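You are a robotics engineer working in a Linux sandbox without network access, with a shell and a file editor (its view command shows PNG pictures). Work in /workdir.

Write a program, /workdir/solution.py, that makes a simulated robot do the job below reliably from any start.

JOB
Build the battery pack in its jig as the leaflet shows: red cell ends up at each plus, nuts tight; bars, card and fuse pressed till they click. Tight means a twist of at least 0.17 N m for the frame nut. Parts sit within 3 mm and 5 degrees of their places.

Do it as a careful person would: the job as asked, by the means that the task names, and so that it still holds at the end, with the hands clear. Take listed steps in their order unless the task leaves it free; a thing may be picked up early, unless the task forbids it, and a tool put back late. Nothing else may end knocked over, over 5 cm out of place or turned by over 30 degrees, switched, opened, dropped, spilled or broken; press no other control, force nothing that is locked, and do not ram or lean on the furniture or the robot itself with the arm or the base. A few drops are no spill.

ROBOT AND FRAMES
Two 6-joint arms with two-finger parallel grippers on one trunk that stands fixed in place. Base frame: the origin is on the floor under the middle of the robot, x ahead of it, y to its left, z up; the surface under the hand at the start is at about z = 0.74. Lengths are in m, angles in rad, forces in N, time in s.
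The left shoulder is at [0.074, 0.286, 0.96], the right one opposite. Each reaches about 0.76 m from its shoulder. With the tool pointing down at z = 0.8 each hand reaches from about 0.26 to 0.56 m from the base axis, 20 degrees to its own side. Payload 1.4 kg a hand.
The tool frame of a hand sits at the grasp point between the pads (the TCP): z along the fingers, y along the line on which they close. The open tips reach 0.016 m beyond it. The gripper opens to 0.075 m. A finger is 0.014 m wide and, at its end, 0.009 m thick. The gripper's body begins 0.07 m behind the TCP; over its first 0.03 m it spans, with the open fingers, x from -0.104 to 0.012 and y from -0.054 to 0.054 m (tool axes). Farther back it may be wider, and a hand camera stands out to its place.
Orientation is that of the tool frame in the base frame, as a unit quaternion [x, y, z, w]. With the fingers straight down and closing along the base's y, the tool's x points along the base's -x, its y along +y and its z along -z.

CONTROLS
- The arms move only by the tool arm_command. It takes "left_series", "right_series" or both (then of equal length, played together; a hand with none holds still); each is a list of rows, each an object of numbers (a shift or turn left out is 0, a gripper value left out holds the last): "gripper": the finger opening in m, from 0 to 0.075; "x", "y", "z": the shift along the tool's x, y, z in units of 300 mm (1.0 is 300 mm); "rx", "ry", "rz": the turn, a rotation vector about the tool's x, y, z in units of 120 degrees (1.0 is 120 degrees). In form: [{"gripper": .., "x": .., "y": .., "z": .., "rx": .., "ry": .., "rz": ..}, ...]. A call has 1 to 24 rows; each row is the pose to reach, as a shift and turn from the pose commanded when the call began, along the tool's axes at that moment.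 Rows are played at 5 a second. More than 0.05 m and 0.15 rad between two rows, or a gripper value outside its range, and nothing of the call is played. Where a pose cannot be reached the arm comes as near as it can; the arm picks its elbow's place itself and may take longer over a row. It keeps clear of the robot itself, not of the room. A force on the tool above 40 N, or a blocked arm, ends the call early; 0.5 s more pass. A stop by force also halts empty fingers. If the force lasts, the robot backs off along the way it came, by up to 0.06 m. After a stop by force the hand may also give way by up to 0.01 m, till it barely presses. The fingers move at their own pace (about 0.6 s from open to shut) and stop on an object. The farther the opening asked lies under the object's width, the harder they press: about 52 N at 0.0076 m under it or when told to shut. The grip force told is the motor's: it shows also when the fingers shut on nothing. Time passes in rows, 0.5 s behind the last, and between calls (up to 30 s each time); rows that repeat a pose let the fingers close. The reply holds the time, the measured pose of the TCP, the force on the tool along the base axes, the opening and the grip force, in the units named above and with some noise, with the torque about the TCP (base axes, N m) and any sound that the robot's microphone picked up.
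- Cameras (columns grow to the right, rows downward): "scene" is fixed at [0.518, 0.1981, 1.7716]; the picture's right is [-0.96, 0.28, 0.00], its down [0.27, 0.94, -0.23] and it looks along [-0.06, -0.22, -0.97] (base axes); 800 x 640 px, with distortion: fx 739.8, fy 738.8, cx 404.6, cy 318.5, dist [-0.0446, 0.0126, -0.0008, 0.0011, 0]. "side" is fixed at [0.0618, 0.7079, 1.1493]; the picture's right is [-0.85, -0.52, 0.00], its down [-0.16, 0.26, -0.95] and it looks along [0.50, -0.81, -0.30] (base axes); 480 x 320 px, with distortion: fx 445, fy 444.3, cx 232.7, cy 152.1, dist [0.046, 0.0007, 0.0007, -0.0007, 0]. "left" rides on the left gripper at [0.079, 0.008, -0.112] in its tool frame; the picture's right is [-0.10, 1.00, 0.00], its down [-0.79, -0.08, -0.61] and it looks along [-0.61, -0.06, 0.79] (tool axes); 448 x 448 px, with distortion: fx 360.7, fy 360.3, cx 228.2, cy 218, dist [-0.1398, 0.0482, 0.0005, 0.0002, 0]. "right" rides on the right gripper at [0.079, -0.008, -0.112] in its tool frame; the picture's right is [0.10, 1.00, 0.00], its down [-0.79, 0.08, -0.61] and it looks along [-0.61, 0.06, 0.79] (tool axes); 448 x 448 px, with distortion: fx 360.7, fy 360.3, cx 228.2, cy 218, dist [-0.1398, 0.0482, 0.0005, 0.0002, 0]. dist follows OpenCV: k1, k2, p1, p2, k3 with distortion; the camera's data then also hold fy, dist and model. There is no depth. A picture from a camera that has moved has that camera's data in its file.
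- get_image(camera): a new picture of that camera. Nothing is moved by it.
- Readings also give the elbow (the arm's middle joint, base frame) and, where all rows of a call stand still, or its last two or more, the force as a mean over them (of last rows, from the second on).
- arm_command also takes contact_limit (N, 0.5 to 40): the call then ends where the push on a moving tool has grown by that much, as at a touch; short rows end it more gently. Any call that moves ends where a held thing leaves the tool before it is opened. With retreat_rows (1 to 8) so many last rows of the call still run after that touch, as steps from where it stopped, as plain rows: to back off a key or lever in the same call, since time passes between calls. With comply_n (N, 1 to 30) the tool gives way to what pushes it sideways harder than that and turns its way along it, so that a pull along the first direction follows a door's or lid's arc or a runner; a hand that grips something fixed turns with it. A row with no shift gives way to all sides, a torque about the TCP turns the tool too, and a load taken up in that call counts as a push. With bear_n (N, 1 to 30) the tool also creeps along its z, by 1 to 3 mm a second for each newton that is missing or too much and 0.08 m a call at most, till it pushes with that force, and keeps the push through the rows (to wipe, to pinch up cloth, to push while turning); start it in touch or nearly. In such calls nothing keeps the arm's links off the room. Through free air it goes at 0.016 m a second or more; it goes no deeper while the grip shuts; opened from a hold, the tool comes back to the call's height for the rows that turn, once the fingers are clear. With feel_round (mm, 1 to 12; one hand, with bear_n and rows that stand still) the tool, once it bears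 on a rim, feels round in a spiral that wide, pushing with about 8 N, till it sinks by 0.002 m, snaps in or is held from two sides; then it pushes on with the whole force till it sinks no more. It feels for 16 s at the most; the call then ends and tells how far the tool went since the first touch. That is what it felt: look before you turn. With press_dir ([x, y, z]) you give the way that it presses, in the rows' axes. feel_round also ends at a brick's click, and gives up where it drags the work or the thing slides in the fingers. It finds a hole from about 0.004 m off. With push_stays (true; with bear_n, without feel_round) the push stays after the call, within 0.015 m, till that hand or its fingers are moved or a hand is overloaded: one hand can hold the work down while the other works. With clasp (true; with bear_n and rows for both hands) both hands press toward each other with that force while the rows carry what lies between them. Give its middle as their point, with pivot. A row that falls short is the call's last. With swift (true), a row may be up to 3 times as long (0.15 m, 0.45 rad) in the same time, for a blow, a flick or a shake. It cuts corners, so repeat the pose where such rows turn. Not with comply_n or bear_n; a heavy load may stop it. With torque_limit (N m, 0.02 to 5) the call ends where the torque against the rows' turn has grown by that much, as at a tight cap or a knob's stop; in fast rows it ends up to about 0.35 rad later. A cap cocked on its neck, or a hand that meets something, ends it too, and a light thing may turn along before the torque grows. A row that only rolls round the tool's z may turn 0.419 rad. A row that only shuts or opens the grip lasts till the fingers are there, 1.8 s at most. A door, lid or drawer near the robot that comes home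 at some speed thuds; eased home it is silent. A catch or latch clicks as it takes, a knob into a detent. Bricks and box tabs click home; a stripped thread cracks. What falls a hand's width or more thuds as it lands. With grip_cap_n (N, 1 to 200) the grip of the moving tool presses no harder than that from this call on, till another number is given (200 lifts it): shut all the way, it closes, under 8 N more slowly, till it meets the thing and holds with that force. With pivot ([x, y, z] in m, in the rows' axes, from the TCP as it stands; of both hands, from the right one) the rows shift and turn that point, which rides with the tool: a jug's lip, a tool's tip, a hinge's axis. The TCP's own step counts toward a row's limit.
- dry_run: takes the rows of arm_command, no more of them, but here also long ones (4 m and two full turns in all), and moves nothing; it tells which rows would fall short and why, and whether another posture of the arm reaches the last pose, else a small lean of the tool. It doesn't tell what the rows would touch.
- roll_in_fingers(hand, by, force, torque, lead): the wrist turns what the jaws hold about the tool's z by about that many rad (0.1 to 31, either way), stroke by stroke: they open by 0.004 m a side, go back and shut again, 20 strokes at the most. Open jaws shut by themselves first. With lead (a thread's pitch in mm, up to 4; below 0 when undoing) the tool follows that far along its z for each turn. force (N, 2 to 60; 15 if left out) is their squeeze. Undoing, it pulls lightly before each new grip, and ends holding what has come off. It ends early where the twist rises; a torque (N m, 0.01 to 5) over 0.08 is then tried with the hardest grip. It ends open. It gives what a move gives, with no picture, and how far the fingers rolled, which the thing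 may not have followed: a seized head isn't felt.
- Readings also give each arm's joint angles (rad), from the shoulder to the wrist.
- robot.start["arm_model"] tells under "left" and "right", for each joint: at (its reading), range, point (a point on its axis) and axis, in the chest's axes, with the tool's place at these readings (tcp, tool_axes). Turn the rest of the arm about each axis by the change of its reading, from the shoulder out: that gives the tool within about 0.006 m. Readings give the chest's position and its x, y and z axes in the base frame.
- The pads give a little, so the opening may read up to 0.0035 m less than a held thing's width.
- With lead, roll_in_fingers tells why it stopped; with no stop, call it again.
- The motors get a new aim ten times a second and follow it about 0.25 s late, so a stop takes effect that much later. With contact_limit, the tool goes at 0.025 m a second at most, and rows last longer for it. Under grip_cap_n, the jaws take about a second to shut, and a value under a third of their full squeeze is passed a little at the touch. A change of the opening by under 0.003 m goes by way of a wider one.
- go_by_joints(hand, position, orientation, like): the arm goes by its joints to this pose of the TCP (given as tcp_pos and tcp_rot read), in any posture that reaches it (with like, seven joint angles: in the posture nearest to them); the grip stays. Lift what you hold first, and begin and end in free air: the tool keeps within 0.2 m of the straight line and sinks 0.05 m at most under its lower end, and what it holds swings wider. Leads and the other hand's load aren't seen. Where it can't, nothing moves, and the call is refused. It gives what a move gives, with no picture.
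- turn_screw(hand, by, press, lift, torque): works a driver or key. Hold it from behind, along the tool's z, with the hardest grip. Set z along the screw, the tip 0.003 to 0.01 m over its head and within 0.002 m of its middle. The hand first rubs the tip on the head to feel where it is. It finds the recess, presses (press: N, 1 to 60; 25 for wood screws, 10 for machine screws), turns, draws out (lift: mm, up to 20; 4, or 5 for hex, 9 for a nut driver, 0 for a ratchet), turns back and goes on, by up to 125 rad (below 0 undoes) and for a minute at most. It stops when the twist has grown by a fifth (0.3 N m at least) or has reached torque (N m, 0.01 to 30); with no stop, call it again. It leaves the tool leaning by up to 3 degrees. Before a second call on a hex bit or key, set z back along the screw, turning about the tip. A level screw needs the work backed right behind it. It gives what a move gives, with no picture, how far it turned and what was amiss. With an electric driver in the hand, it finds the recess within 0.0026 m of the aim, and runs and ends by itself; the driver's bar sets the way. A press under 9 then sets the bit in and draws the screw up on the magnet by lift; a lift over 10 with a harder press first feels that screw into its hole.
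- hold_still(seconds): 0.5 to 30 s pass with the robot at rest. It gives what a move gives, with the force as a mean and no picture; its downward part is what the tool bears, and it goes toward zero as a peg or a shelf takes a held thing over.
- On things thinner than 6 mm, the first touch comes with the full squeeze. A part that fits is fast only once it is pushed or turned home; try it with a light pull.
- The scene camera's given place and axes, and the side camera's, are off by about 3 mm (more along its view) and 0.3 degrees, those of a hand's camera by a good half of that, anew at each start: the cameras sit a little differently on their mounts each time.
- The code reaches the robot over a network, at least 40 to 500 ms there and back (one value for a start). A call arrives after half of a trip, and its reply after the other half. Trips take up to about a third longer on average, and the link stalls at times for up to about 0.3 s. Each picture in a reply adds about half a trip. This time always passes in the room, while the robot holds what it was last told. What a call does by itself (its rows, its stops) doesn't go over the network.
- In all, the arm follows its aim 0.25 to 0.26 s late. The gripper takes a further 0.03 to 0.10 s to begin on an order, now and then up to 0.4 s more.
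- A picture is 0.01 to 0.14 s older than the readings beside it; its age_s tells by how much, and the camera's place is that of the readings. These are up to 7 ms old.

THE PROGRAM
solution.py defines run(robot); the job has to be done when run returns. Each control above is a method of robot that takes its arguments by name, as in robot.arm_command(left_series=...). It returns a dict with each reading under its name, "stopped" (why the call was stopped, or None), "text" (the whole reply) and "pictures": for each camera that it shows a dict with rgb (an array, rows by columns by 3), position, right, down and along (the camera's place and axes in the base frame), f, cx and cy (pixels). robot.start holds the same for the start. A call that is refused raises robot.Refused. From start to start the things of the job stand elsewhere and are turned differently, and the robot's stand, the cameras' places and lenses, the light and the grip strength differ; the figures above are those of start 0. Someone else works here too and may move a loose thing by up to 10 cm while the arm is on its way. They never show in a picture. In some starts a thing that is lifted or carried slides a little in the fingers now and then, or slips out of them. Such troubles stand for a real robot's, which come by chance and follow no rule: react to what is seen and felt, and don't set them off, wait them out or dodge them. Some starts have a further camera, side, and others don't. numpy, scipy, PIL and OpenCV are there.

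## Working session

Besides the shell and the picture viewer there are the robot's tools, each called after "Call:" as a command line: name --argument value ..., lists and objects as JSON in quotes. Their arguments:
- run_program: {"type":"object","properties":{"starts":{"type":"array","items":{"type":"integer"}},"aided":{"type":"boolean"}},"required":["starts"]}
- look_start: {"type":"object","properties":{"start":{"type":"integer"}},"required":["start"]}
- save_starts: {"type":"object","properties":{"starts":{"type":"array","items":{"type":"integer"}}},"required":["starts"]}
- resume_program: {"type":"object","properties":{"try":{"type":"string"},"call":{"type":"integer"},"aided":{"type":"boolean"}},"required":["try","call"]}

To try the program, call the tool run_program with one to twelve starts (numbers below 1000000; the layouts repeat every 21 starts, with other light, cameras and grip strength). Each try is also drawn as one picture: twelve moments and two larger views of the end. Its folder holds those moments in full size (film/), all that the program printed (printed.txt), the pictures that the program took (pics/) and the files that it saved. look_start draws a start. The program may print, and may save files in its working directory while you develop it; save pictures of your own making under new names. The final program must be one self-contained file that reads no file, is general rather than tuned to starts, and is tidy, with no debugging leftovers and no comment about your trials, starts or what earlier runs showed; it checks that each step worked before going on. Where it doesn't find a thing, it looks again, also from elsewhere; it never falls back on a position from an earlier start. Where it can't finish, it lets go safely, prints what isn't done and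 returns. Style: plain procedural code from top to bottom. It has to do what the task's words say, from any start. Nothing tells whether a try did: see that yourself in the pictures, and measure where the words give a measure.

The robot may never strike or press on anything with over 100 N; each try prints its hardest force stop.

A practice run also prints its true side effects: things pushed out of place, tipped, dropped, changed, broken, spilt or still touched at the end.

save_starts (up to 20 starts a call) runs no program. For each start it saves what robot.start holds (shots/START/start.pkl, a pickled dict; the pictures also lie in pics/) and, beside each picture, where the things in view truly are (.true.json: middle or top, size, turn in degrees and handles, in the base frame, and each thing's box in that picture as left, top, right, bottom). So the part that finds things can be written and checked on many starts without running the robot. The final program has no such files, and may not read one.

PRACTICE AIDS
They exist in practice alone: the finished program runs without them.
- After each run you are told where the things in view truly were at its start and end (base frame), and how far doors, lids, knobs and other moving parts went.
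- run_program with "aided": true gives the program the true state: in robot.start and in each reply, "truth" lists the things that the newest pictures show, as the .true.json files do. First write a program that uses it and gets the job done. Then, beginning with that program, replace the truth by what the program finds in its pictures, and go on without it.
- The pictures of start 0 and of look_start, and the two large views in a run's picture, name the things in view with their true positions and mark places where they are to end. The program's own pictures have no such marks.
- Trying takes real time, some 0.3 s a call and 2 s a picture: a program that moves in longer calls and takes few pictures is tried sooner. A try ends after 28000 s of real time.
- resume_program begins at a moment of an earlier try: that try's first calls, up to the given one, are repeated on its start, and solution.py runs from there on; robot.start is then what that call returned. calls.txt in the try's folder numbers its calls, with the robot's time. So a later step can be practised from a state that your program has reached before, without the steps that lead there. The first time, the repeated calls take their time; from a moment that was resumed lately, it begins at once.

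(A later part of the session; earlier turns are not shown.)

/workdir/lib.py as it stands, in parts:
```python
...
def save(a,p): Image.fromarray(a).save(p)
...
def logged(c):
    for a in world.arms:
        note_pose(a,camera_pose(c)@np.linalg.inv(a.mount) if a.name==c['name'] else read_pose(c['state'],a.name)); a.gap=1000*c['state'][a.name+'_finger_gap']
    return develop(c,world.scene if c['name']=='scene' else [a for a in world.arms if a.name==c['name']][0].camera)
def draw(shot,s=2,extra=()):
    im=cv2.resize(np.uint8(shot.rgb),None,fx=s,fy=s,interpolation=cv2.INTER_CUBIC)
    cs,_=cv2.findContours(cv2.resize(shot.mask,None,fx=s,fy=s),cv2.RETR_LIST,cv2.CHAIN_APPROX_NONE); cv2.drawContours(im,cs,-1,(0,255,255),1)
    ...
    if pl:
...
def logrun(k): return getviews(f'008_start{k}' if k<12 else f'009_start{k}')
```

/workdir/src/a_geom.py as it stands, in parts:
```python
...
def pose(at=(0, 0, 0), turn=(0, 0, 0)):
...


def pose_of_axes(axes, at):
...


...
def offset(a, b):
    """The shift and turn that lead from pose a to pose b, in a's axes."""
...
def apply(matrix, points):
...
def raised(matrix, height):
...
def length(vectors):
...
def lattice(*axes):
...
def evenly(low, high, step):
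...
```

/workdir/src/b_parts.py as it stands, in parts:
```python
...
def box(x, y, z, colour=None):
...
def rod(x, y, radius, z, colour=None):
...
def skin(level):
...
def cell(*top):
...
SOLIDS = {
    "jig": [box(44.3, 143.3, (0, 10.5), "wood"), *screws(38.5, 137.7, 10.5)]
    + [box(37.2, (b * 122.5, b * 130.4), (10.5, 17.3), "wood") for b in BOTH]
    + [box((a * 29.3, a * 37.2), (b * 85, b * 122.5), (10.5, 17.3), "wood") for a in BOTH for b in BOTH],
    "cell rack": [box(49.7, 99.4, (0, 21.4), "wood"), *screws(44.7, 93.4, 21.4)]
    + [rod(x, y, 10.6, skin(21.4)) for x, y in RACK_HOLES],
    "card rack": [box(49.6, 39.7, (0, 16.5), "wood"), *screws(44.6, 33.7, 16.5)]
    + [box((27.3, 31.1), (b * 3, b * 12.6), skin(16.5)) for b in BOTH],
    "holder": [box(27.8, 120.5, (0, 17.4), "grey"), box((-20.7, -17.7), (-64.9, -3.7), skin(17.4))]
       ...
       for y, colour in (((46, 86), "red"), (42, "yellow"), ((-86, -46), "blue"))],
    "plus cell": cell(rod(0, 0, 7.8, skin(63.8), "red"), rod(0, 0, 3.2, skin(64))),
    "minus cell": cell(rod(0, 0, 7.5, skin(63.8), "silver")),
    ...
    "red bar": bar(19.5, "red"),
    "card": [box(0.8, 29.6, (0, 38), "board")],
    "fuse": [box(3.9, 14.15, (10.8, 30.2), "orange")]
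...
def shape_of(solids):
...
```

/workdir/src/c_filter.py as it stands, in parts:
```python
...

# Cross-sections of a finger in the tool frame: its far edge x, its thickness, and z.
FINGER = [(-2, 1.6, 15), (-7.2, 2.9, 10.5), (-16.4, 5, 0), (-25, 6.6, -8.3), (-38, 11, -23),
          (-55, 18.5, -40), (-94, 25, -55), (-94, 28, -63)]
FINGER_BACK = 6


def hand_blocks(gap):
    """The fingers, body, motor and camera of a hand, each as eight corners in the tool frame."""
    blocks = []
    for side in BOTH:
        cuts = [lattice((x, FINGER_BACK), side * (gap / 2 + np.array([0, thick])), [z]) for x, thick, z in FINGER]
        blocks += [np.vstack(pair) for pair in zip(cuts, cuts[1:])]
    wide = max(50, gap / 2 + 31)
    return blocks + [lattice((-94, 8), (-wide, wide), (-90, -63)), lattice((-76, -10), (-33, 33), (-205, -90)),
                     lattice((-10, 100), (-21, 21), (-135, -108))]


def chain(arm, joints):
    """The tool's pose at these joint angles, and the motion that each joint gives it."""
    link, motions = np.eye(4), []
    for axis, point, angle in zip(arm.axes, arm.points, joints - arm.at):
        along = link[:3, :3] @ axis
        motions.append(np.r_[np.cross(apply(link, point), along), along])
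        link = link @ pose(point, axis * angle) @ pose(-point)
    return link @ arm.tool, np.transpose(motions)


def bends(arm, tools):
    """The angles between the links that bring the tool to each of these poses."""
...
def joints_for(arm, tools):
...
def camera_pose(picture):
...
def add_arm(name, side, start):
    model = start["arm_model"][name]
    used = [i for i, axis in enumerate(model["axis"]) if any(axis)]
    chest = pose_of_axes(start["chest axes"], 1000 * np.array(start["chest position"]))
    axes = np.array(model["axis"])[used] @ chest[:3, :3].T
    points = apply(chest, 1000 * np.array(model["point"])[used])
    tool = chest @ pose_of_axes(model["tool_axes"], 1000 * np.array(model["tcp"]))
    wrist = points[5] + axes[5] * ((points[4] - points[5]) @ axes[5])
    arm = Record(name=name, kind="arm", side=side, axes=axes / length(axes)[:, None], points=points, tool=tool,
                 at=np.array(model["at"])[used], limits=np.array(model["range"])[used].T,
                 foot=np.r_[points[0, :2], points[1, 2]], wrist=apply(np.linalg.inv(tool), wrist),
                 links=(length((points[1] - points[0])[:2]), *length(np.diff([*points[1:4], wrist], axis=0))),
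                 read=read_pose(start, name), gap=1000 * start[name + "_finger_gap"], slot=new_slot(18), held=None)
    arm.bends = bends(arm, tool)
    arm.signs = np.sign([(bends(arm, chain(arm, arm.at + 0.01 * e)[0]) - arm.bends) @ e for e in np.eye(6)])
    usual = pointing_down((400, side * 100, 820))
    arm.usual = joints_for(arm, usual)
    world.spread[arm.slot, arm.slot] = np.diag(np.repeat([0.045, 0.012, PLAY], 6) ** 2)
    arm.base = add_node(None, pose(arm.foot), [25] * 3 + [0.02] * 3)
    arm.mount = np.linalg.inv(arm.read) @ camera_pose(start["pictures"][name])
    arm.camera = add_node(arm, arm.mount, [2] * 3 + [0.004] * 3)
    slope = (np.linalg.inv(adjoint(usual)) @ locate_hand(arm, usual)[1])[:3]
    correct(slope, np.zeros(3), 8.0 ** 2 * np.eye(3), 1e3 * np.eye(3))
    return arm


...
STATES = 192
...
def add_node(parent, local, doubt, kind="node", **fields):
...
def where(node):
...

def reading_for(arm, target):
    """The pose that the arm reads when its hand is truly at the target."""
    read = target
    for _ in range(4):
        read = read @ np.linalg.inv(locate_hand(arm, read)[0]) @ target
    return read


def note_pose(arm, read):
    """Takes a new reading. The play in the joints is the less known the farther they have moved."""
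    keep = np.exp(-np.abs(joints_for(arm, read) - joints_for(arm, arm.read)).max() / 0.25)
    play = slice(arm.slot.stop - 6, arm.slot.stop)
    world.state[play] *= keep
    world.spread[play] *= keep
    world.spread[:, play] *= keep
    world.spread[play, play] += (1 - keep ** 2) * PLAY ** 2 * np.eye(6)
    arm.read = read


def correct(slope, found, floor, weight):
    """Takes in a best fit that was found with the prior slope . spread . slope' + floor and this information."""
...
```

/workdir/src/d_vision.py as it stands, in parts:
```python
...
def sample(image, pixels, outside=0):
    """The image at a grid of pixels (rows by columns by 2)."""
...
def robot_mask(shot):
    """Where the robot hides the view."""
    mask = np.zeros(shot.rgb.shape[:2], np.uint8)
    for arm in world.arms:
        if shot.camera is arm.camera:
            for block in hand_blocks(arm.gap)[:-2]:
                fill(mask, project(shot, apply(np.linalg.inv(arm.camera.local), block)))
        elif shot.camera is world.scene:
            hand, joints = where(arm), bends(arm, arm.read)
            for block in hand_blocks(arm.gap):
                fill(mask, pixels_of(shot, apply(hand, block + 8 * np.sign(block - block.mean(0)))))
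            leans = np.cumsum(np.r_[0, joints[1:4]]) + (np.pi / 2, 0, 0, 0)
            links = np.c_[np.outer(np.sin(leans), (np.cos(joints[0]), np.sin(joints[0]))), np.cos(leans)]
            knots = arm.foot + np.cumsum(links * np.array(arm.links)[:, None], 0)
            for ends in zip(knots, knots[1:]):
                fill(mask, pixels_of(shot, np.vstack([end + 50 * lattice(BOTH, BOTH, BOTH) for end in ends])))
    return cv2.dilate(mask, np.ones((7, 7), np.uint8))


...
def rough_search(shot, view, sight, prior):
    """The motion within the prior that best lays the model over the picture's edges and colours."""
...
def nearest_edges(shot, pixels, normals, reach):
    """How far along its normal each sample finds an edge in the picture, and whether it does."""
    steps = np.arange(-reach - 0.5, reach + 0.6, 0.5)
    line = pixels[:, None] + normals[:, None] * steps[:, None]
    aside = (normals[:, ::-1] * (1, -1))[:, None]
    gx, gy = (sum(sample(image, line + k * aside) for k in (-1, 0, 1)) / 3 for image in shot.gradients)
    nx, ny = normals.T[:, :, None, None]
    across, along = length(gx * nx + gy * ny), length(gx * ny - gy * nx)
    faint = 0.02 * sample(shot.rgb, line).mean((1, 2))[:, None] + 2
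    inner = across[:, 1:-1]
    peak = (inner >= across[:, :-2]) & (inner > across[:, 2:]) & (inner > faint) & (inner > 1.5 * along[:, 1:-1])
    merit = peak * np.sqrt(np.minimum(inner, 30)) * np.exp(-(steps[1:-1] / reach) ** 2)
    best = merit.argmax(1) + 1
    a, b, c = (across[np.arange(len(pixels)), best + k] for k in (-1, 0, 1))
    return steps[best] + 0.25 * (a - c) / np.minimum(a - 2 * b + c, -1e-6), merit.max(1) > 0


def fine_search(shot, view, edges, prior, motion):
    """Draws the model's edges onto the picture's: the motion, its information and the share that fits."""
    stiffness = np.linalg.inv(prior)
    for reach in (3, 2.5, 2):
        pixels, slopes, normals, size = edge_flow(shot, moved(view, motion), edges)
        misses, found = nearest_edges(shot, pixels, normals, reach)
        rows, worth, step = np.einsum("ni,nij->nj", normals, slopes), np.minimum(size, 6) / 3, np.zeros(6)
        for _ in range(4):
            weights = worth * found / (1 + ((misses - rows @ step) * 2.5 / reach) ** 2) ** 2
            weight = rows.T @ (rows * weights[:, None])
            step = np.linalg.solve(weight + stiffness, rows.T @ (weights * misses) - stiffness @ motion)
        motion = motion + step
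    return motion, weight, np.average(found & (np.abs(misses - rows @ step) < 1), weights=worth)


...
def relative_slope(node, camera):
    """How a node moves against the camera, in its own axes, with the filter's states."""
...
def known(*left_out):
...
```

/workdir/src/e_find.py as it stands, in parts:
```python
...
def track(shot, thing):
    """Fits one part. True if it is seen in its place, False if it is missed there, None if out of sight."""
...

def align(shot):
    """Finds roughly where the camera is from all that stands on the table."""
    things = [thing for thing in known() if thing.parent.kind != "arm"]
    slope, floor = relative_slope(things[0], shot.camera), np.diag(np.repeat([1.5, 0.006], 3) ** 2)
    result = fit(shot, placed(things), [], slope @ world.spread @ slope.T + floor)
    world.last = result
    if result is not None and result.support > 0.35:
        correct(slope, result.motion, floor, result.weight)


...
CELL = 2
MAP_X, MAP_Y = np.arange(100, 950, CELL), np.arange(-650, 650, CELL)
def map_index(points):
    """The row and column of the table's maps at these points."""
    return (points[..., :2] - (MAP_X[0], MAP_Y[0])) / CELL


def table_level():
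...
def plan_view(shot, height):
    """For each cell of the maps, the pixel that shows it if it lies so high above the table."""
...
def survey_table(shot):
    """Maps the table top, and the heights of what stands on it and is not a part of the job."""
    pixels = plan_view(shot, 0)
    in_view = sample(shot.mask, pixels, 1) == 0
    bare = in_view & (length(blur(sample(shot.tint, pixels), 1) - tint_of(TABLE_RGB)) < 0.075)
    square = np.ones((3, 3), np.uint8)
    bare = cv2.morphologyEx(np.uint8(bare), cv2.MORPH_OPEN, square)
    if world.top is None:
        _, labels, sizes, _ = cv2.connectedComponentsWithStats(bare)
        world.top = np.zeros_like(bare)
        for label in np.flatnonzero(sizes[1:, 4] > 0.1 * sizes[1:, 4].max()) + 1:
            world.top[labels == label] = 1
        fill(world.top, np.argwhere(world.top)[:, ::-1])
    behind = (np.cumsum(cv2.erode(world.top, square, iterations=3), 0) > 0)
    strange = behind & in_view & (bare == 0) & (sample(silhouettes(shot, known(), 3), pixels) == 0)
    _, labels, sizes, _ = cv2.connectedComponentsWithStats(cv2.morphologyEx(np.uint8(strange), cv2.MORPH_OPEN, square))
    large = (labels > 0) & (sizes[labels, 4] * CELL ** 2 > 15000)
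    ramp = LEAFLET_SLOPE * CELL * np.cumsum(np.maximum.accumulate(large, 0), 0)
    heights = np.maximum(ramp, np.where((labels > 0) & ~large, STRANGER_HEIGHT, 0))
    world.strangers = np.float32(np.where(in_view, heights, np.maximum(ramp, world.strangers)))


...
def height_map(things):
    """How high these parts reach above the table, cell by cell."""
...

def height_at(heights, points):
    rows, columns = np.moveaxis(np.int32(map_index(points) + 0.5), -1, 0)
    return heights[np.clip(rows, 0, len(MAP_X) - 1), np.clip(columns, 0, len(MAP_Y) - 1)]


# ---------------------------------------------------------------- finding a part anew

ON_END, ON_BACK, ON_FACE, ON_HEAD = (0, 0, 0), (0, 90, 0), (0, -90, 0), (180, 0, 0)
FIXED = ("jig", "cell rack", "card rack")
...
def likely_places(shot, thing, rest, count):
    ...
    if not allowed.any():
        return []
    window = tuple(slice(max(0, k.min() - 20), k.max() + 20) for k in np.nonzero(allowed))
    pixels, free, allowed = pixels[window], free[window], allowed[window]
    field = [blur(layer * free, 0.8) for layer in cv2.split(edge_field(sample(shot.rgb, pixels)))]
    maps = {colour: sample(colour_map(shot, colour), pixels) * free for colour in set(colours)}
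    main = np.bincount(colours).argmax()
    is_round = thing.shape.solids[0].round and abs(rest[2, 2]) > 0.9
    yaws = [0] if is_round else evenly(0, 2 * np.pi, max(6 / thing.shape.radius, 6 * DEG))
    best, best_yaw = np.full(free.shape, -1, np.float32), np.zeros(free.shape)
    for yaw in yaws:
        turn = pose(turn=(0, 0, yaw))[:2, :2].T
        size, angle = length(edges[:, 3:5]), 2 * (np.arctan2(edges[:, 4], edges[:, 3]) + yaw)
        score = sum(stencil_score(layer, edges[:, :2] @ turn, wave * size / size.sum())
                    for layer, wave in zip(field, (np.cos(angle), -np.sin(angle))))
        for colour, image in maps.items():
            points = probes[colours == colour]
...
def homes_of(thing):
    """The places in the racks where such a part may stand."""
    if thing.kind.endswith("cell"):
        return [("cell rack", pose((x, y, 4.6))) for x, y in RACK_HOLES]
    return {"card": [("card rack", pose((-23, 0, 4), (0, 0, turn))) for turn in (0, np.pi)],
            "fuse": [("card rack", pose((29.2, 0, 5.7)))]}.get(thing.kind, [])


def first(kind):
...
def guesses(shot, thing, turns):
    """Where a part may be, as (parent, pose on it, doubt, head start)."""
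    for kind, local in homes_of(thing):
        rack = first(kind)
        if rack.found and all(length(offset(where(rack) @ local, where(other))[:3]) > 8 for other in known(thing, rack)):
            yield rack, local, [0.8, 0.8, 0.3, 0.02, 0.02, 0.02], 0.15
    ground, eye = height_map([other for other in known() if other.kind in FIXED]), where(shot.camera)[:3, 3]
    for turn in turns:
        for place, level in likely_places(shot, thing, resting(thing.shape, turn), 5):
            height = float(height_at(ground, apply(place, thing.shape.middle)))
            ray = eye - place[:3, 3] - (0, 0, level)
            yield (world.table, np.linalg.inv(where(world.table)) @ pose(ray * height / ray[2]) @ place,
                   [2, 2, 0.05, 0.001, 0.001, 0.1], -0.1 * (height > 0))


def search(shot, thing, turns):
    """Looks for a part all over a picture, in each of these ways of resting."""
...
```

```bash
cd /workdir/src && python - <<'EOF'
s=open('c_filter.py').read()
a=s.index("# Cross-sections"); b=s.index("def chain")
s=s[:a]+'''# Cross-sections of a finger in the tool frame: its far edge x, its thickness, and z.
FINGER = [(-4.6, 2.5, 15.3), (-17.8, 5.2, 0.7), (-29, 7.4, -12.3), (-55, 18.7, -39.5), (-94, 25, -55), (-94, 28, -63)]
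FINGER_BACK = 6.4
FINGER_OUTLINE = np.array([(-41.1, 1.7, -25.2), (-17.8, 0.1, 0.7), (-4.6, 0.1, 15.2), (5.3, 0.2, 15.4),
                           (6.5, 2.4, 14.8), (6.1, 3.7, 9.5), (6.3, 7.4, -12.3), (6.5, 18.7, -39.5)])


def hand_blocks(gap):
    """The fingers, body, motor, boom and camera of a hand, each as eight corners in the tool frame."""
    blocks = []
    for side in BOTH:
        cuts = [lattice([z], (x, FINGER_BACK), side * (gap / 2 + np.array([0, thick]))) for x, thick, z in FINGER]
        blocks += [np.roll(np.vstack(pair), -1, 1) for pair in zip(cuts, cuts[1:])]
    camera = apply(pose((79, 0, -112), (0, -0.66, 0)), lattice((-12, 12), (-21, 21), (-23, 0)))
    return blocks + [lattice((-98, 8), (-54, 54), (-100, -63)), lattice((-76, -10), (-33, 33), (-205, -100)),
                     lattice((-10, 79), (-14, 14), (-129, -115)), camera]


'''+s[b:]
a=s.index("def reading_for"); b=s.index("def note_pose")
s=s[:a]+'''def joints_to_reach(arm, targets):
    """The joint angles that the arm reads when its hand is truly at each of these poses."""
    zero, gain, play = world.state[arm.slot].reshape(3, 6)
    joints = joints_for(arm, pose(arm.foot) @ np.linalg.inv(arm.base.local) @ targets)
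    return (joints - zero - play + gain * arm.usual) / (1 + gain)


def reading_for(arm, target):
    return chain(arm, joints_to_reach(arm, target))[0]


'''+s[b:]
s=s.replace("arm.camera = add_node(arm, arm.mount, [2] * 3 + [0.004] * 3)","arm.camera = add_node(arm, arm.mount, [2] * 3 + [0.004] * 3, balance=None)")
open('c_filter.py','w').write(s)
s=open('d_vision.py').read()
s=s.replace("hand_blocks(arm.gap)[:-2]","hand_blocks(arm.gap)[:-3]")
s=s.replace('''    merit = peak * np.sqrt(np.minimum(inner, 30)) * np.exp(-(steps[1:-1] / reach) ** 2)''','''    merit = peak * np.sqrt(np.minimum(inner, 30)) * np.exp(-(steps[1:-1] / reach) ** 2)''')
s=s.replace('''    return steps[best] + 0.25 * (a - c) / np.minimum(a - 2 * b + c, -1e-6), merit.max(1) > 0''','''    clarity = (merit.max(1) > 0) * np.minimum(0.4 * b / faint[:, 0], 1)
    return steps[best] + 0.25 * (a - c) / np.minimum(a - 2 * b + c, -1e-6), clarity''')
s=s.replace("and whether it does.","and how clear that is (0 to 1).")
s=s.replace("np.average(found & (np.abs(misses - rows @ step) < 1), weights=worth)","np.average(found * (np.abs(misses - rows @ step) < 1), weights=worth)")
open('d_vision.py','w').write(s)
s=open('b_parts.py').read()
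s=s.replace('''    "card": [box(0.8, 29.6, (0, 38), "board")],''','''    "card": [box(0.8, 29.6, (0, 38.0), "board"), box((0.8, 3.3), 27.0, (16.0, 36.5), "silver")]
    + [box((-2.6, -0.8), (b * low, b * high), (18.5, 28.5)) for b in BOTH for low, high in ((3.7, 11.8), (16.1, 24.2))],''')
s=s.replace('''    + [box((27.3, 31.1), (b * 3, b * 12.6), skin(16.5)) for b in BOTH],''','''    + [box((27.3, 31.1), (b * 3.0, b * 12.6), skin(16.5)) for b in BOTH] + [box((-26.9, -23.1), 31.4, skin(16.5))],''')
s=s.replace('''cell(rod(0, 0, 7.8, skin(63.8), "red"), rod(0, 0, 3.2, skin(64)))''','''cell(rod(0, 0, 7.8, skin(63.8), "red"), rod(0, 0, 3.2, skin(63.9)),
                      rod(0, 0, 8.95, (57.0, 62.0), "red"))''')
open('b_parts.py','w').write(s)
s=open('e_find.py').read()
s=s.replace('''    yaws = [0] if is_round else evenly(0, 2 * np.pi, max(6 / thing.shape.radius, 6 * DEG))''','''    span = np.pi / 2 if thing.kind in FIXED else np.pi
    yaws = [0] if is_round else evenly(-span, span, max(6 / thing.shape.radius, 6 * DEG))''')
s=s.replace('''pose((-23, 0, 4), (0, 0, turn))) for turn in (0, np.pi)],''','''pose((-25, 0, 4), (0, 0.05, 0)))],''')
s=s.replace("yield rack, local, [0.8, 0.8, 0.3, 0.02, 0.02, 0.02], 0.15","yield rack, local, [0.8, 0.8, 0.3, 0.02, 0.03, 0.02], 0.1")
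s=s.replace("behind = (np.cumsum(cv2.erode(world.top, square, iterations=3), 0) > 0)","behind = np.cumsum(cv2.erode(world.top, square, iterations=10), 0) > 0")
s=s.replace('''def align(''','''def calibrate_camera(shot, arm):
    """Finds where a hand's camera sits from the outline of the fingers."""
    edges = np.array([np.r_[start + part * (end - start), (end - start) * 1.5 / length(end - start)]
                      for side in BOTH for line in [(FINGER_OUTLINE + (0, arm.gap / 2, 0)) * (1, side, 1)]
                      for start, end in zip(line, line[1:]) for part in evenly(0, 1, 1.5 / length(end - start))])
    slope, floor = relative_slope(arm, arm.camera), np.diag([0.2, 0.2, 0.4, 0.002, 0.002, 0.002]) ** 2
    view, prior = np.linalg.inv(arm.camera.local), slope @ world.spread @ slope.T + floor
    motion = rough_search(shot, view, Record(edges=edges, probes=np.zeros((0, 3)), colours=np.zeros(0)), prior)
    motion, weight, support = fine_search(shot, view, edges, prior, motion)
    if support > 0.5:
        correct(slope, motion, floor, weight)
        shot.mask = robot_mask(shot)


def align(''')
open('e_find.py','w').write(s)
EOF
cat > f_plan.py <<'EOF'

# ---------------------------------------------------------------- choosing a grasp

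PAD = 9
HOVER = 40
BAR_GRIP = (0, 15.7, lattice([0], (0, -8, 8), (15, 12, 9)))
CELL_GRIPS = [(0, 17.8, lattice([0], (0, -2, 2), (53, 45, 32)))]
# For each kind: the axis that the fingers close along, the width there, and points for the pads, the best first.
GRIPS = {
    "holder": [(0, 55.6, lattice([0], (0, -15, 15, -30, 30, -50, 50), (11, 14)))],
    "frame": [(0, 30.2, lattice([0], (0, -20, 20, -45, 45, -70, 70, -100, 100), (9, 11)))],
    "plus cell": CELL_GRIPS,
    "minus cell": CELL_GRIPS,
    "nut": [(0, 22.8, lattice([0], (0, -2, 2), (10, 12, 7.5)))],
    "blue bar": [BAR_GRIP, (1, 39, lattice((0, -3, 3), [0], (15, 11)))],
    "yellow bar": [(0, 15.7, lattice([0], (0, -12, 12, -28, 28), (15, 12, 9)))],
    "red bar": [BAR_GRIP, (1, 39, lattice((0, -3, 3), [0], (15, 11)))],
    "card": [(1, 59.2, lattice((0, -3, 3, -6, 6), [0], (28, 32, 22)))],
    "fuse": [(1, 28.3, lattice((0, -3, 3, -5.5, 5.5), [0], (22, 26)))],
}


def symmetries(kind):
    """The turns about a part's z that leave it the same."""
    count = 24 if kind.endswith(("cell", "nut")) else 2 if kind.endswith(("bar", "fuse")) else 1
    return np.array([pose(turn=(0, 0, 2 * np.pi * k / count)) for k in range(count)])


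def grips_of(kind):
    """All the poses of a hand on such a part, with their widths and how poorly they hold."""
    tools, widths, costs = [], [], []
    for rank, (axis, width, points) in enumerate(GRIPS[kind]):
        for closing in (np.eye(3)[axis], -np.eye(3)[axis]):
            upright = pose_of_axes([np.cross(closing, (0, 0, -1)), closing, (0, 0, -1)], 0)
            for angle in np.arange(0, 360, 7.5) * DEG:
                tool = pose(turn=closing * angle) @ upright @ pose((0, 0, -PAD))
                tools += [pose(point) @ tool for point in points]
                widths += [width] * len(points)
                costs += list(1.5 * rank + length((points - points[0]) / (8, 25 if width > 30 or "bar" in kind else 4, 6)))
    return Record(tools=np.array(tools), widths=np.array(widths), costs=np.array(costs))


def hand_skin():
    """Points over a shut hand: x, y, z, the way they move as it opens, and how much room they need (0 to 2)."""
    rows = []
    for index, block in enumerate(hand_blocks(0)):
        finger, piece = divmod(index, len(FINGER) - 1)
        need = 2 if finger > 1 or piece > 2 else piece // 2
        sizes = [length(block[-1] - block[-1 - step]) for step in (4, 2, 1)]
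        shares = lattice(*[np.linspace(0, 1, int(size / (5, 9, 14)[need]) + 2) for size in sizes])
        shares = shares[((shares == 0) | (shares == 1)).any(1)]
        points = np.where(lattice((0, 1), (0, 1), (0, 1)), shares[:, None], 1 - shares[:, None]).prod(2) @ block
        rows += [(*point, BOTH[finger] if finger < 2 else 0, need) for point in points]
    return np.array(rows, np.float32)


def room_around(*left_out):
    """Height maps of everything but these parts, each with a wider margin than the one before."""
    things = [thing for thing in known(*left_out) if thing.parent.kind != "arm"]
    heights = np.maximum(height_map(things), world.strangers)
    heights[(heights == 0) & (cv2.dilate(world.top, np.ones((9, 9), np.uint8)) == 0)] = -50
    return [cv2.dilate(heights, cv2.getStructuringElement(cv2.MORPH_ELLIPSE, (2 * cells + 1,) * 2)) + above
            for cells, above in ((0, 0.8), (1, 0.8), (2, 1.5), (4, 6), (8, 14))]


def hand_points(tools, gaps):
    skin_points = world.skin[:, :3] @ np.float32(tools[:, :3, :3]).transpose(0, 2, 1) + np.float32(tools[:, None, :3, 3])
    return skin_points + np.float32(gaps[:, None] / 2 * tools[:, :3, 1])[:, None] * world.skin[:, 3, None]


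def crowding(tools, gaps, room):
    """A cost for how near the hand comes to things at each pose; infinite where it would touch them."""
    costs, need = np.zeros(len(tools)), np.int32(world.skin[:, 4])
    for start in range(0, len(tools), 200):
        batch = slice(start, start + 200)
        points = hand_points(tools[batch], gaps[batch])
        rows, columns = map_cells(points)
        for level, cost in ((2, 0.5), (1, 2), (0, np.inf)):
            hit = (room[need + level, rows, columns] > points[..., 2] - table_level()).any(1)
            costs[batch][hit] = cost
    return costs


def strain(arm, tools):
    """A cost for how near its limits the arm is at each pose; infinite beyond them."""
    joints = joints_to_reach(arm, tools)
    slack = np.minimum(joints - arm.limits[0], arm.limits[1] - joints).min(-1)
    elbow = arm.bends[2] + arm.signs[2] * (joints[..., 2] - arm.at[2])
    camera = tools[..., :3, :3] @ arm.mount[:3, 3] + tools[..., :3, 3]
    cost = np.exp(-slack / 0.15) * 4 + np.exp(-(elbow - 0.25) / 0.3) * 3 + np.clip((200 - camera[..., 0]) / 30, 0, 3)
    return np.where((slack > 0.06) & (elbow > 0.25), cost, np.inf)


def pose_costs(arm, tools, widths, room, lift):
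    """What it costs to hold a part with the hand at each pose, coming from so high above."""
    pitch = np.arctan2(-tools[:, 2, 0], -tools[:, 2, 2])
    costs = np.full(len(tools), np.inf)
    use = np.flatnonzero((np.abs(tools[:, 2, 1]) < 0.3) & (pitch > -40 * DEG) & (pitch < 70 * DEG))
    costs[use] = np.maximum(strain(arm, tools[use]), strain(arm, raised(tools[use], lift)))
    use = use[np.isfinite(costs[use])]
    costs[use] += ((pitch[use] - 10 * DEG) / (30 * DEG)) ** 2
    costs[use] += crowding(tools[use], np.minimum(widths[use] + 6, 75), room)
    return costs


def grip_costs(arm, thing, place, room, lift=HOVER, wanted=slice(None)):
    """For each grip of a part at this place: the cost, and the hand's pose, in the best of the part's equal turns."""
    grips = world.grips[thing.kind]
    costs, best = np.full(len(grips.tools), np.inf), np.zeros_like(grips.tools)
    index = np.arange(len(costs))[wanted]
    tools = (place @ symmetries(thing.kind))[:, None] @ grips.tools[index]
    table = pose_costs(arm, tools.reshape(-1, 4, 4), np.tile(grips.widths[index], len(tools)), room, lift)
    table = table.reshape(tools.shape[:2])
    costs[index], best[index] = table.min(0), tools[table.argmin(0), np.arange(len(index))]
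    return costs, best

EOF
python - <<'EOF'
s=open('/workdir/src/e_find.py').read()
a=s.index("def height_at"); b=s.index("# ---------------------------------------------------------------- finding a part anew")
s=s[:a]+'''def map_cells(points):
    cells = np.int32(map_index(points) + 0.5)
    return np.clip(cells[..., 0], 0, len(MAP_X) - 1), np.clip(cells[..., 1], 0, len(MAP_Y) - 1)


'''+s[b:]
s=s.replace("float(height_at(ground, apply(place, thing.shape.middle)))","float(ground[map_cells(apply(place, thing.shape.middle))])")
s=s.replace("return (points[..., :2] - (MAP_X[0], MAP_Y[0])) / CELL","return (points[..., :2] - np.float32((MAP_X[0], MAP_Y[0]))) / CELL")
open('/workdir/src/e_find.py','w').write(s)
s=open('/workdir/src/f_plan.py').read()
s=s.replace('''    return [cv2.dilate(heights, cv2.getStructuringElement(cv2.MORPH_ELLIPSE, (2 * cells + 1,) * 2)) + above
            for cells, above in ((0, 0.8), (1, 0.8), (2, 1.5), (4, 6), (8, 14))]''','''    return np.array([cv2.dilate(heights, cv2.getStructuringElement(cv2.MORPH_ELLIPSE, (2 * cells + 1,) * 2)) + above
                     for cells, above in ((0, 0.8), (1, 0.8), (2, 1.5), (4, 6), (8, 14))])''')
open('/workdir/src/f_plan.py','w').write(s)
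EOF
cat > /workdir/t2.py <<'EOF'
from lib import *
SH={k:shape_of(v) for k,v in SOLIDS.items()}
kinds=['jig','cell rack','card rack','holder','frame']+['plus cell']*4+['minus cell']*4+['card','yellow bar','blue bar','red bar','nut','nut','fuse']
ims=[]
for k in map(int,sys.argv[2:]):
    V,s=logrun(k)
    world.__dict__.update(state=np.zeros(STATES),spread=np.zeros((STATES,STATES)),used=0,nodes=[],things=[],top=None,strangers=0)
    world.table=add_node(None,pose((0,0,740)),[0,0,10,0,0,0])
    world.scene=add_node(None,camera_pose(s['pictures']['scene']),[3,3,5,.005,.005,.005],balance=None)
    world.arms=[add_arm('left',1,s),add_arm('right',-1,s)]
    world.things=[add_node(world.table,np.eye(4),np.zeros(6),kind=kind,shape=SH[kind],found=False) for kind in kinds]
    shot=logged(V[0]); survey_table(shot); world.strangers*=0; t=time.time(); out=[]
    for i,th in enumerate(world.things):
        ok=search(shot,th,[] if th.kind=='card' else [ON_BACK if th.kind=='fuse' else ON_END]); L=world.last
        nxt=[r for r in L[1:] if length((where(r[1])@r[2])[:2,3]-where(th)[:2,3])>15]
        if not ok: out.append(th.kind+' MISSING')
        elif i>4 and (i+1==len(kinds) or kinds[i+1]!=th.kind): out.append(f"{th.kind[:6]} {L[0][4].support:.2f}/{L[0][4].colour:.2f}"+(f"({nxt[0][4].support:.2f}/{nxt[0][4].colour:.2f})" if nxt else ''))
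    print(k,f'{time.time()-t:.0f}s',' '.join(out),flush=True)
    survey_table(shot); sc=shot
    o=np.uint8(sample(draw(shot,1),plan_view(shot,0))); o[world.strangers>0,1]//=2; o[world.top==0]//=2
    save(o[::-1,::-1][50:380,100:].copy(),f'v/det{k}.png')
    out=[]
    for c in V[1:]:
        shot=logged(c); a=shot.camera.parent
        if a.gap>25: calibrate_camera(shot,a)
        align(shot); out.append(f'{world.last.support:.2f}')
        for th in known():
            if track(shot,th) is False: out.append(f'{th.kind}!{th.result.support:.2f}/{th.result.colour:.2f}')
    print('    ',' '.join(out),'table',table_level().round(1),[offset(a.read,where(a))*[1,1,1,57,57,57] for a in world.arms],flush=True)
    pickle.dump(world.__dict__,open(f'v/w{k}.pkl','wb'))
EOF
cd /workdir; export OMP_NUM_THREADS=1; python t2.py a $(seq 0 9) > v/o1.txt & python t2.py b $(seq 10 19) > v/o2.txt; wait; cat v/o1.txt v/o2.txt
```

```text
0 13s plus c 0.77/0.45 minus  0.56/0.47 card 0.72/0.38 yellow 0.69/0.78 blue b 0.79/0.93(0.84/0.02) red ba 0.73/0.99 nut 0.84/0.37(0.56/0.58) fuse 0.87/0.87(0.56/0.59)
     0.77 0.75 card!0.41/0.01 0.88 0.91 0.79 card!0.44/0.23 0.84 0.82 0.80 card!0.57/0.23 0.80 0.83 table 745.2 [array([-2.97, -2.65,  1.83,  0.32,  1.72, -0.17]), array([-8.67, 13.6 , -1.27,  1.69, -1.73,  1.13])]
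1 14s plus cell MISSING minus  0.68/0.46(0.62/0.42) card 0.65/0.34 yellow 0.97/0.96(0.56/0.69) blue b 0.68/0.92(0.93/0.00) red ba 0.93/0.99(0.61/0.54) nut 0.89/0.83(0.51/0.67) fuse 0.75/0.87
     0.84 0.78 card!0.48/0.24 0.91 0.90 0.80 card!0.56/0.06 0.85 card!0.64/0.24 0.83 0.82 0.80 card!0.60/0.30 0.86 table 745.7 [array([ 17.62, -14.86,  -2.79,  -1.52,   2.16,   7.09]), array([  4.67,  -1.81, -12.83,   0.86,  -3.51,   0.93])]
2 16s plus c 0.80/0.44(0.69/0.23) minus  0.62/0.48(0.55/0.44) card 0.75/0.25 yellow 0.77/0.95(0.47/0.66) blue b 0.89/0.97(0.92/0.00) red ba 0.92/0.99(0.64/0.33) nut 0.79/0.65(0.45/0.76) fuse 0.82/0.42(0.54/0.47)
     0.87 0.79 minus cell!0.38/0.03 card!0.57/0.28 0.90 0.88 0.81 0.83 blue bar!0.43/0.96 0.83 0.84 0.75 0.87 table 746.2 [array([-10.27,   7.32,   1.08,   2.31,  -0.11,   0.41]), array([-5.2 , -0.9 ,  4.58,  1.13,  3.75, -3.31])]
3 17s plus c 0.58/0.44(0.72/0.21) minus  0.66/0.30(0.63/0.46) card 0.82/0.28 yellow 0.90/0.96(0.62/0.69) blue b 0.62/0.88(0.89/0.00) red ba 0.89/0.99(0.67/0.50) nut 0.92/0.73(0.82/0.04) fuse 0.88/0.75(0.48/0.78)
     0.85 0.83 card!0.50/0.01 fuse!0.07/0.56 0.95 0.91 0.86 card!0.56/0.01 fuse!0.15/0.33 0.87 0.85 0.84 0.79 card!0.56/0.24 0.85 table 746.9 [array([ -4.61, -14.47,  -3.16,  -1.43,   1.56,   5.81]), array([-17.62,  -3.85,   5.28,   2.6 ,   0.79,  -2.31])]
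4 15s plus c 0.69/0.32(0.64/0.29) minus  0.61/0.59 card 0.68/0.29 yellow 0.69/0.56(0.64/0.36) blue b 0.84/0.95(0.92/0.00) red ba 0.90/0.99(0.61/0.39) nut 0.87/0.41 fuse 0.81/0.63(0.64/0.56)
     0.79 0.79 minus cell!0.10/0.10 0.93 0.90 0.77 minus cell!0.12/0.11 card!0.59/0.15 0.77 plus cell!0.54/0.41 card!0.50/0.17 0.82 0.75 0.78 card!0.46/0.19 0.82 table 746.4 [array([-6.66, 24.72,  0.23, -2.56, -2.98, -0.23]), array([-3.36, -2.63,  9.54,  1.49,  6.25, -0.59])]
5 13s plus c 0.63/0.42 minus  0.65/0.46(0.56/0.55) card 0.85/0.35 yellow 0.70/0.77(0.72/0.25) blue b 0.78/0.90(0.75/0.17) red ba 0.72/0.96(0.73/0.84) nut 0.91/0.92(0.55/0.68) fuse 0.84/0.83(0.51/0.93)
     0.84 0.83 0.93 0.92 0.86 card!0.55/0.01 0.80 0.83 0.81 0.76 card!0.41/0.14 0.80 table 749.8 [array([ 20.9 , -27.98,  -4.8 ,  -0.53,   2.74,  -1.41]), array([  9.64, -23.36,  -6.61,  -0.21,   3.11,   1.84])]
6 14s plus c 0.63/0.42 minus  0.47/0.55 card 0.75/0.53 yellow 0.73/0.94 blue b 0.66/0.97 red ba 0.75/0.98(0.61/0.88) nut 0.85/0.93 fuse 0.84/0.88(0.53/0.61)
     0.84 red bar!0.38/1.00 0.83 minus cell!0.19/0.12 card!0.52/0.01 0.96 0.91 0.86 minus cell!0.33/0.09 card!0.64/0.01 0.76 0.84 0.70 card!0.47/0.35 0.74 card!0.48/0.19 0.84 table 746.5 [array([ 26.21, -21.95,  -1.77,   2.36,  -0.19,  -0.85]), array([ 17.75, -18.61, -12.59,   1.66,  -0.08,  -1.33])]
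7 14s plus c 0.77/0.40(0.61/0.34) minus  0.64/0.51(0.53/0.46) card 0.74/0.44 yellow 0.93/0.92(0.56/0.62) blue b 0.94/1.00(0.75/0.19) red ba 0.77/0.95(0.56/0.56) nut 0.83/0.65 fuse 0.90/0.91(0.56/0.65)
     0.83 0.77 card!0.45/0.00 yellow bar!0.38/0.35 0.92 0.87 0.78 card!0.48/0.00 0.88 0.88 0.85 0.84 card!0.59/0.26 0.87 table 745.1 [array([-4.38, 19.54,  1.81, -0.61, -2.08,  4.24]), array([-14.3 ,  15.57,  -0.24,   1.49,  -1.99,  -0.83])]
8 14s plus c 0.62/0.41 minus  0.65/0.41(0.71/0.44) card 0.92/0.46 yellow 0.98/0.91 blue b 0.78/0.97(0.91/0.00) red ba 0.90/0.98(0.49/0.82) nut 0.93/0.82(0.47/0.66) fuse 0.80/0.43(0.57/0.41)
     0.86 0.84 0.90 0.93 0.84 card!0.45/0.03 0.86 0.86 0.80 0.83 0.89 table 747.6 [array([11.38, -6.15, -1.86,  0.32,  0.21,  0.52]), array([-1.99, -1.84, -3.94,  0.72, -0.24, -1.58])]
9 16s plus c 0.80/0.42 minus  0.76/0.49(0.56/0.43) card 0.71/0.30 yellow 0.93/0.78(0.57/0.56) blue b 0.90/0.98(0.92/0.00) red ba 0.92/0.97(0.51/0.59) nut 0.85/0.61(0.54/0.73) fuse 0.79/0.75(0.55/0.47)
     0.81 0.77 card!0.39/0.32 0.88 0.88 0.81 card!0.60/0.25 0.85 0.81 0.84 0.78 0.84 table 741.5 [array([ -1.45, -14.76,   4.4 ,   1.01,   0.7 ,  -2.22]), array([ 2.93, -7.13, -2.23,  0.86, -1.29,  2.33])]
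10 14s plus c 0.80/0.45 minus  0.64/0.50(0.53/0.45) card 0.72/0.32 yellow 0.72/0.64(0.60/0.45) blue b 0.92/0.99(0.95/0.00) red ba 0.95/0.98(0.66/0.59) nut 0.89/0.61 fuse 0.89/0.67(0.55/0.46)
     0.80 0.78 card!0.39/0.00 0.92 0.86 0.77 card!0.40/0.07 0.83 card!0.55/0.23 0.85 0.81 0.79 card!0.53/0.24 0.85 table 743.0 [array([ 21.97, -14.05,   4.51,   0.57,   0.33,  -1.56]), array([ 18.81, -20.42,  -2.03,  -0.07,   3.64,   0.73])]
11 16s plus c 0.85/0.44 minus  0.75/0.46(0.61/0.51) card 0.71/0.24 yellow 0.81/0.62(0.75/0.18) blue b 0.85/0.97(0.94/0.00) red ba 0.94/0.99(0.57/0.56) nut 0.96/0.74(0.45/0.71) fuse 0.88/0.78(0.57/0.99)
     0.82 0.77 card!0.47/0.00 fuse!0.43/0.50 0.94 0.87 0.83 card!0.52/0.00 0.81 0.86 0.82 0.82 card!0.54/0.29 0.83 table 742.1 [array([-9.  , -4.55,  4.67,  2.34,  3.37, -0.02]), array([-2.88, 12.98,  7.39,  0.77,  4.12, -0.55])]
12 13s plus c 0.86/0.44 minus  0.69/0.51(0.59/0.54) card 0.69/0.23 yellow 0.98/0.76(0.72/0.20) blue b 0.83/0.99 red ba 0.74/0.98(0.58/0.85) nut 0.89/0.85(0.62/0.72) fuse 0.87/0.81(0.51/0.99)
     0.83 0.83 0.91 0.90 0.86 card!0.62/0.23 0.86 0.86 0.82 0.88 0.85 table 744.0 [array([ 5.27, -5.14,  1.4 ,  0.38, -0.37, -0.43]), array([-1.15,  1.12, -2.62,  0.  , -0.97,  3.52])]
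13 15s plus c 0.85/0.43 minus  0.71/0.50(0.56/0.48) card MISSING yellow 0.94/0.80(0.79/0.73) blue b 0.91/0.92(0.93/0.00) red ba 0.93/0.98(0.65/0.48) nut 0.83/0.73 fuse 0.89/0.85(0.60/0.59)
     0.83 0.81 fuse!0.12/0.33 0.89 0.93 0.84 fuse!0.41/0.32 0.89 0.91 0.84 0.89 0.88 table 740.7 [array([ 17.33, -33.9 ,   3.03,   0.38,   2.59,   0.59]), array([  5.76, -11.48,  -9.05,   1.45,  -4.47,  -0.31])]
14 13s plus c 0.82/0.50(0.63/0.33) minus  0.68/0.59(0.60/0.56) card MISSING yellow 0.78/0.86 blue b 0.83/0.99(0.96/0.00) red ba 0.96/0.99(0.55/0.83) nut 0.87/0.72(0.62/0.40) fuse 0.88/0.74(0.55/0.49)
     0.85 0.84 0.78 0.90 0.89 0.85 0.88 0.81 0.83 0.91 table 744.3 [array([11.63, -7.89,  1.72,  1.73, -1.07, -5.53]), array([ 6.48, -6.06, -5.56, -0.2 , -0.67, -2.36])]
15 15s plus c 0.76/0.44 minus  0.69/0.50(0.56/0.57) card 0.63/0.34 yellow 0.69/0.98 blue b 0.85/0.99(0.94/0.00) red ba 0.94/0.99(0.63/0.83) nut 0.89/0.92 fuse 0.82/0.88(0.53/0.59)
     0.88 0.80 0.88 0.93 0.83 0.83 0.86 0.85 0.89 0.88 table 747.1 [array([ 6.8 , -1.93,  0.68, -0.13,  0.16,  2.22]), array([-2.83,  4.87, -5.89, -1.41, -2.03, -0.37])]
16 15s plus c 0.82/0.46 minus  0.64/0.50 card 0.67/0.38 yellow 0.96/0.95(0.59/0.67) blue b 0.71/0.97(0.93/0.00) red ba 0.95/0.99(0.85/0.12) nut 0.87/0.62 fuse 0.75/0.80
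     0.86 0.79 card!0.47/0.33 0.88 0.90 0.83 0.85 0.79 0.77 0.76 0.84 table 747.8 [array([  9.24, -17.59,  -2.42,   0.88,   1.68,   4.45]), array([ 3.32, -5.48, -9.64,  0.37, -0.84,  2.95])]
17 15s plus c 0.85/0.42 minus  0.71/0.50 card 0.64/0.32 yellow 0.93/0.97(0.64/0.73) blue b 0.86/0.99(0.94/0.00) red ba 0.93/0.96(0.60/0.59) nut 0.92/0.67 fuse 0.82/0.82(0.50/0.67)
     0.87 0.79 card!0.48/0.10 0.88 0.89 0.84 card!0.63/0.24 0.81 card!0.56/0.24 0.82 0.78 0.77 card!0.43/0.28 0.80 table 742.0 [array([ 23.68, -10.63,   6.73,  -1.72,  -0.33,  -0.11]), array([ 21.48, -12.19,  -8.28,  -2.12,   0.1 ,   2.99])]
18 16s plus c 0.84/0.43(0.63/0.29) minus  0.64/0.56(0.54/0.46) card 0.77/0.35 yellow 0.96/0.84(0.69/0.70) blue b 0.91/0.83(0.96/0.00) red ba 0.96/0.92(0.57/0.54) nut 0.85/0.75 fuse 0.93/0.83(0.57/0.58)
     0.84 0.82 0.89 0.91 0.87 0.87 0.85 0.86 card!0.64/0.24 0.86 0.89 table 742.8 [array([  8.75, -11.52,   5.96,   2.17,   3.78,   0.86]), array([ 4.56, -0.63,  1.49,  0.36,  1.18, -3.27])]
19 14s plus c 0.88/0.44(0.65/0.27) minus  0.69/0.35(0.56/0.45) card 0.72/0.33 yellow 0.95/0.90(0.89/0.36) blue b 0.85/0.55(0.81/0.41) red ba 0.96/0.99(0.69/0.57) nut 0.90/0.80(0.63/0.32) fuse 0.88/0.47(0.56/0.45)
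     0.75 0.76 0.92 0.87 0.80 card!0.42/0.00 0.85 0.82 0.82 0.78 card!0.49/0.14 0.82 table 747.5 [array([-3.33, -9.89, -3.07,  1.31,  1.95,  1.25]), array([-7.39,  3.29,  0.19,  0.33,  0.49, -4.15])]
```

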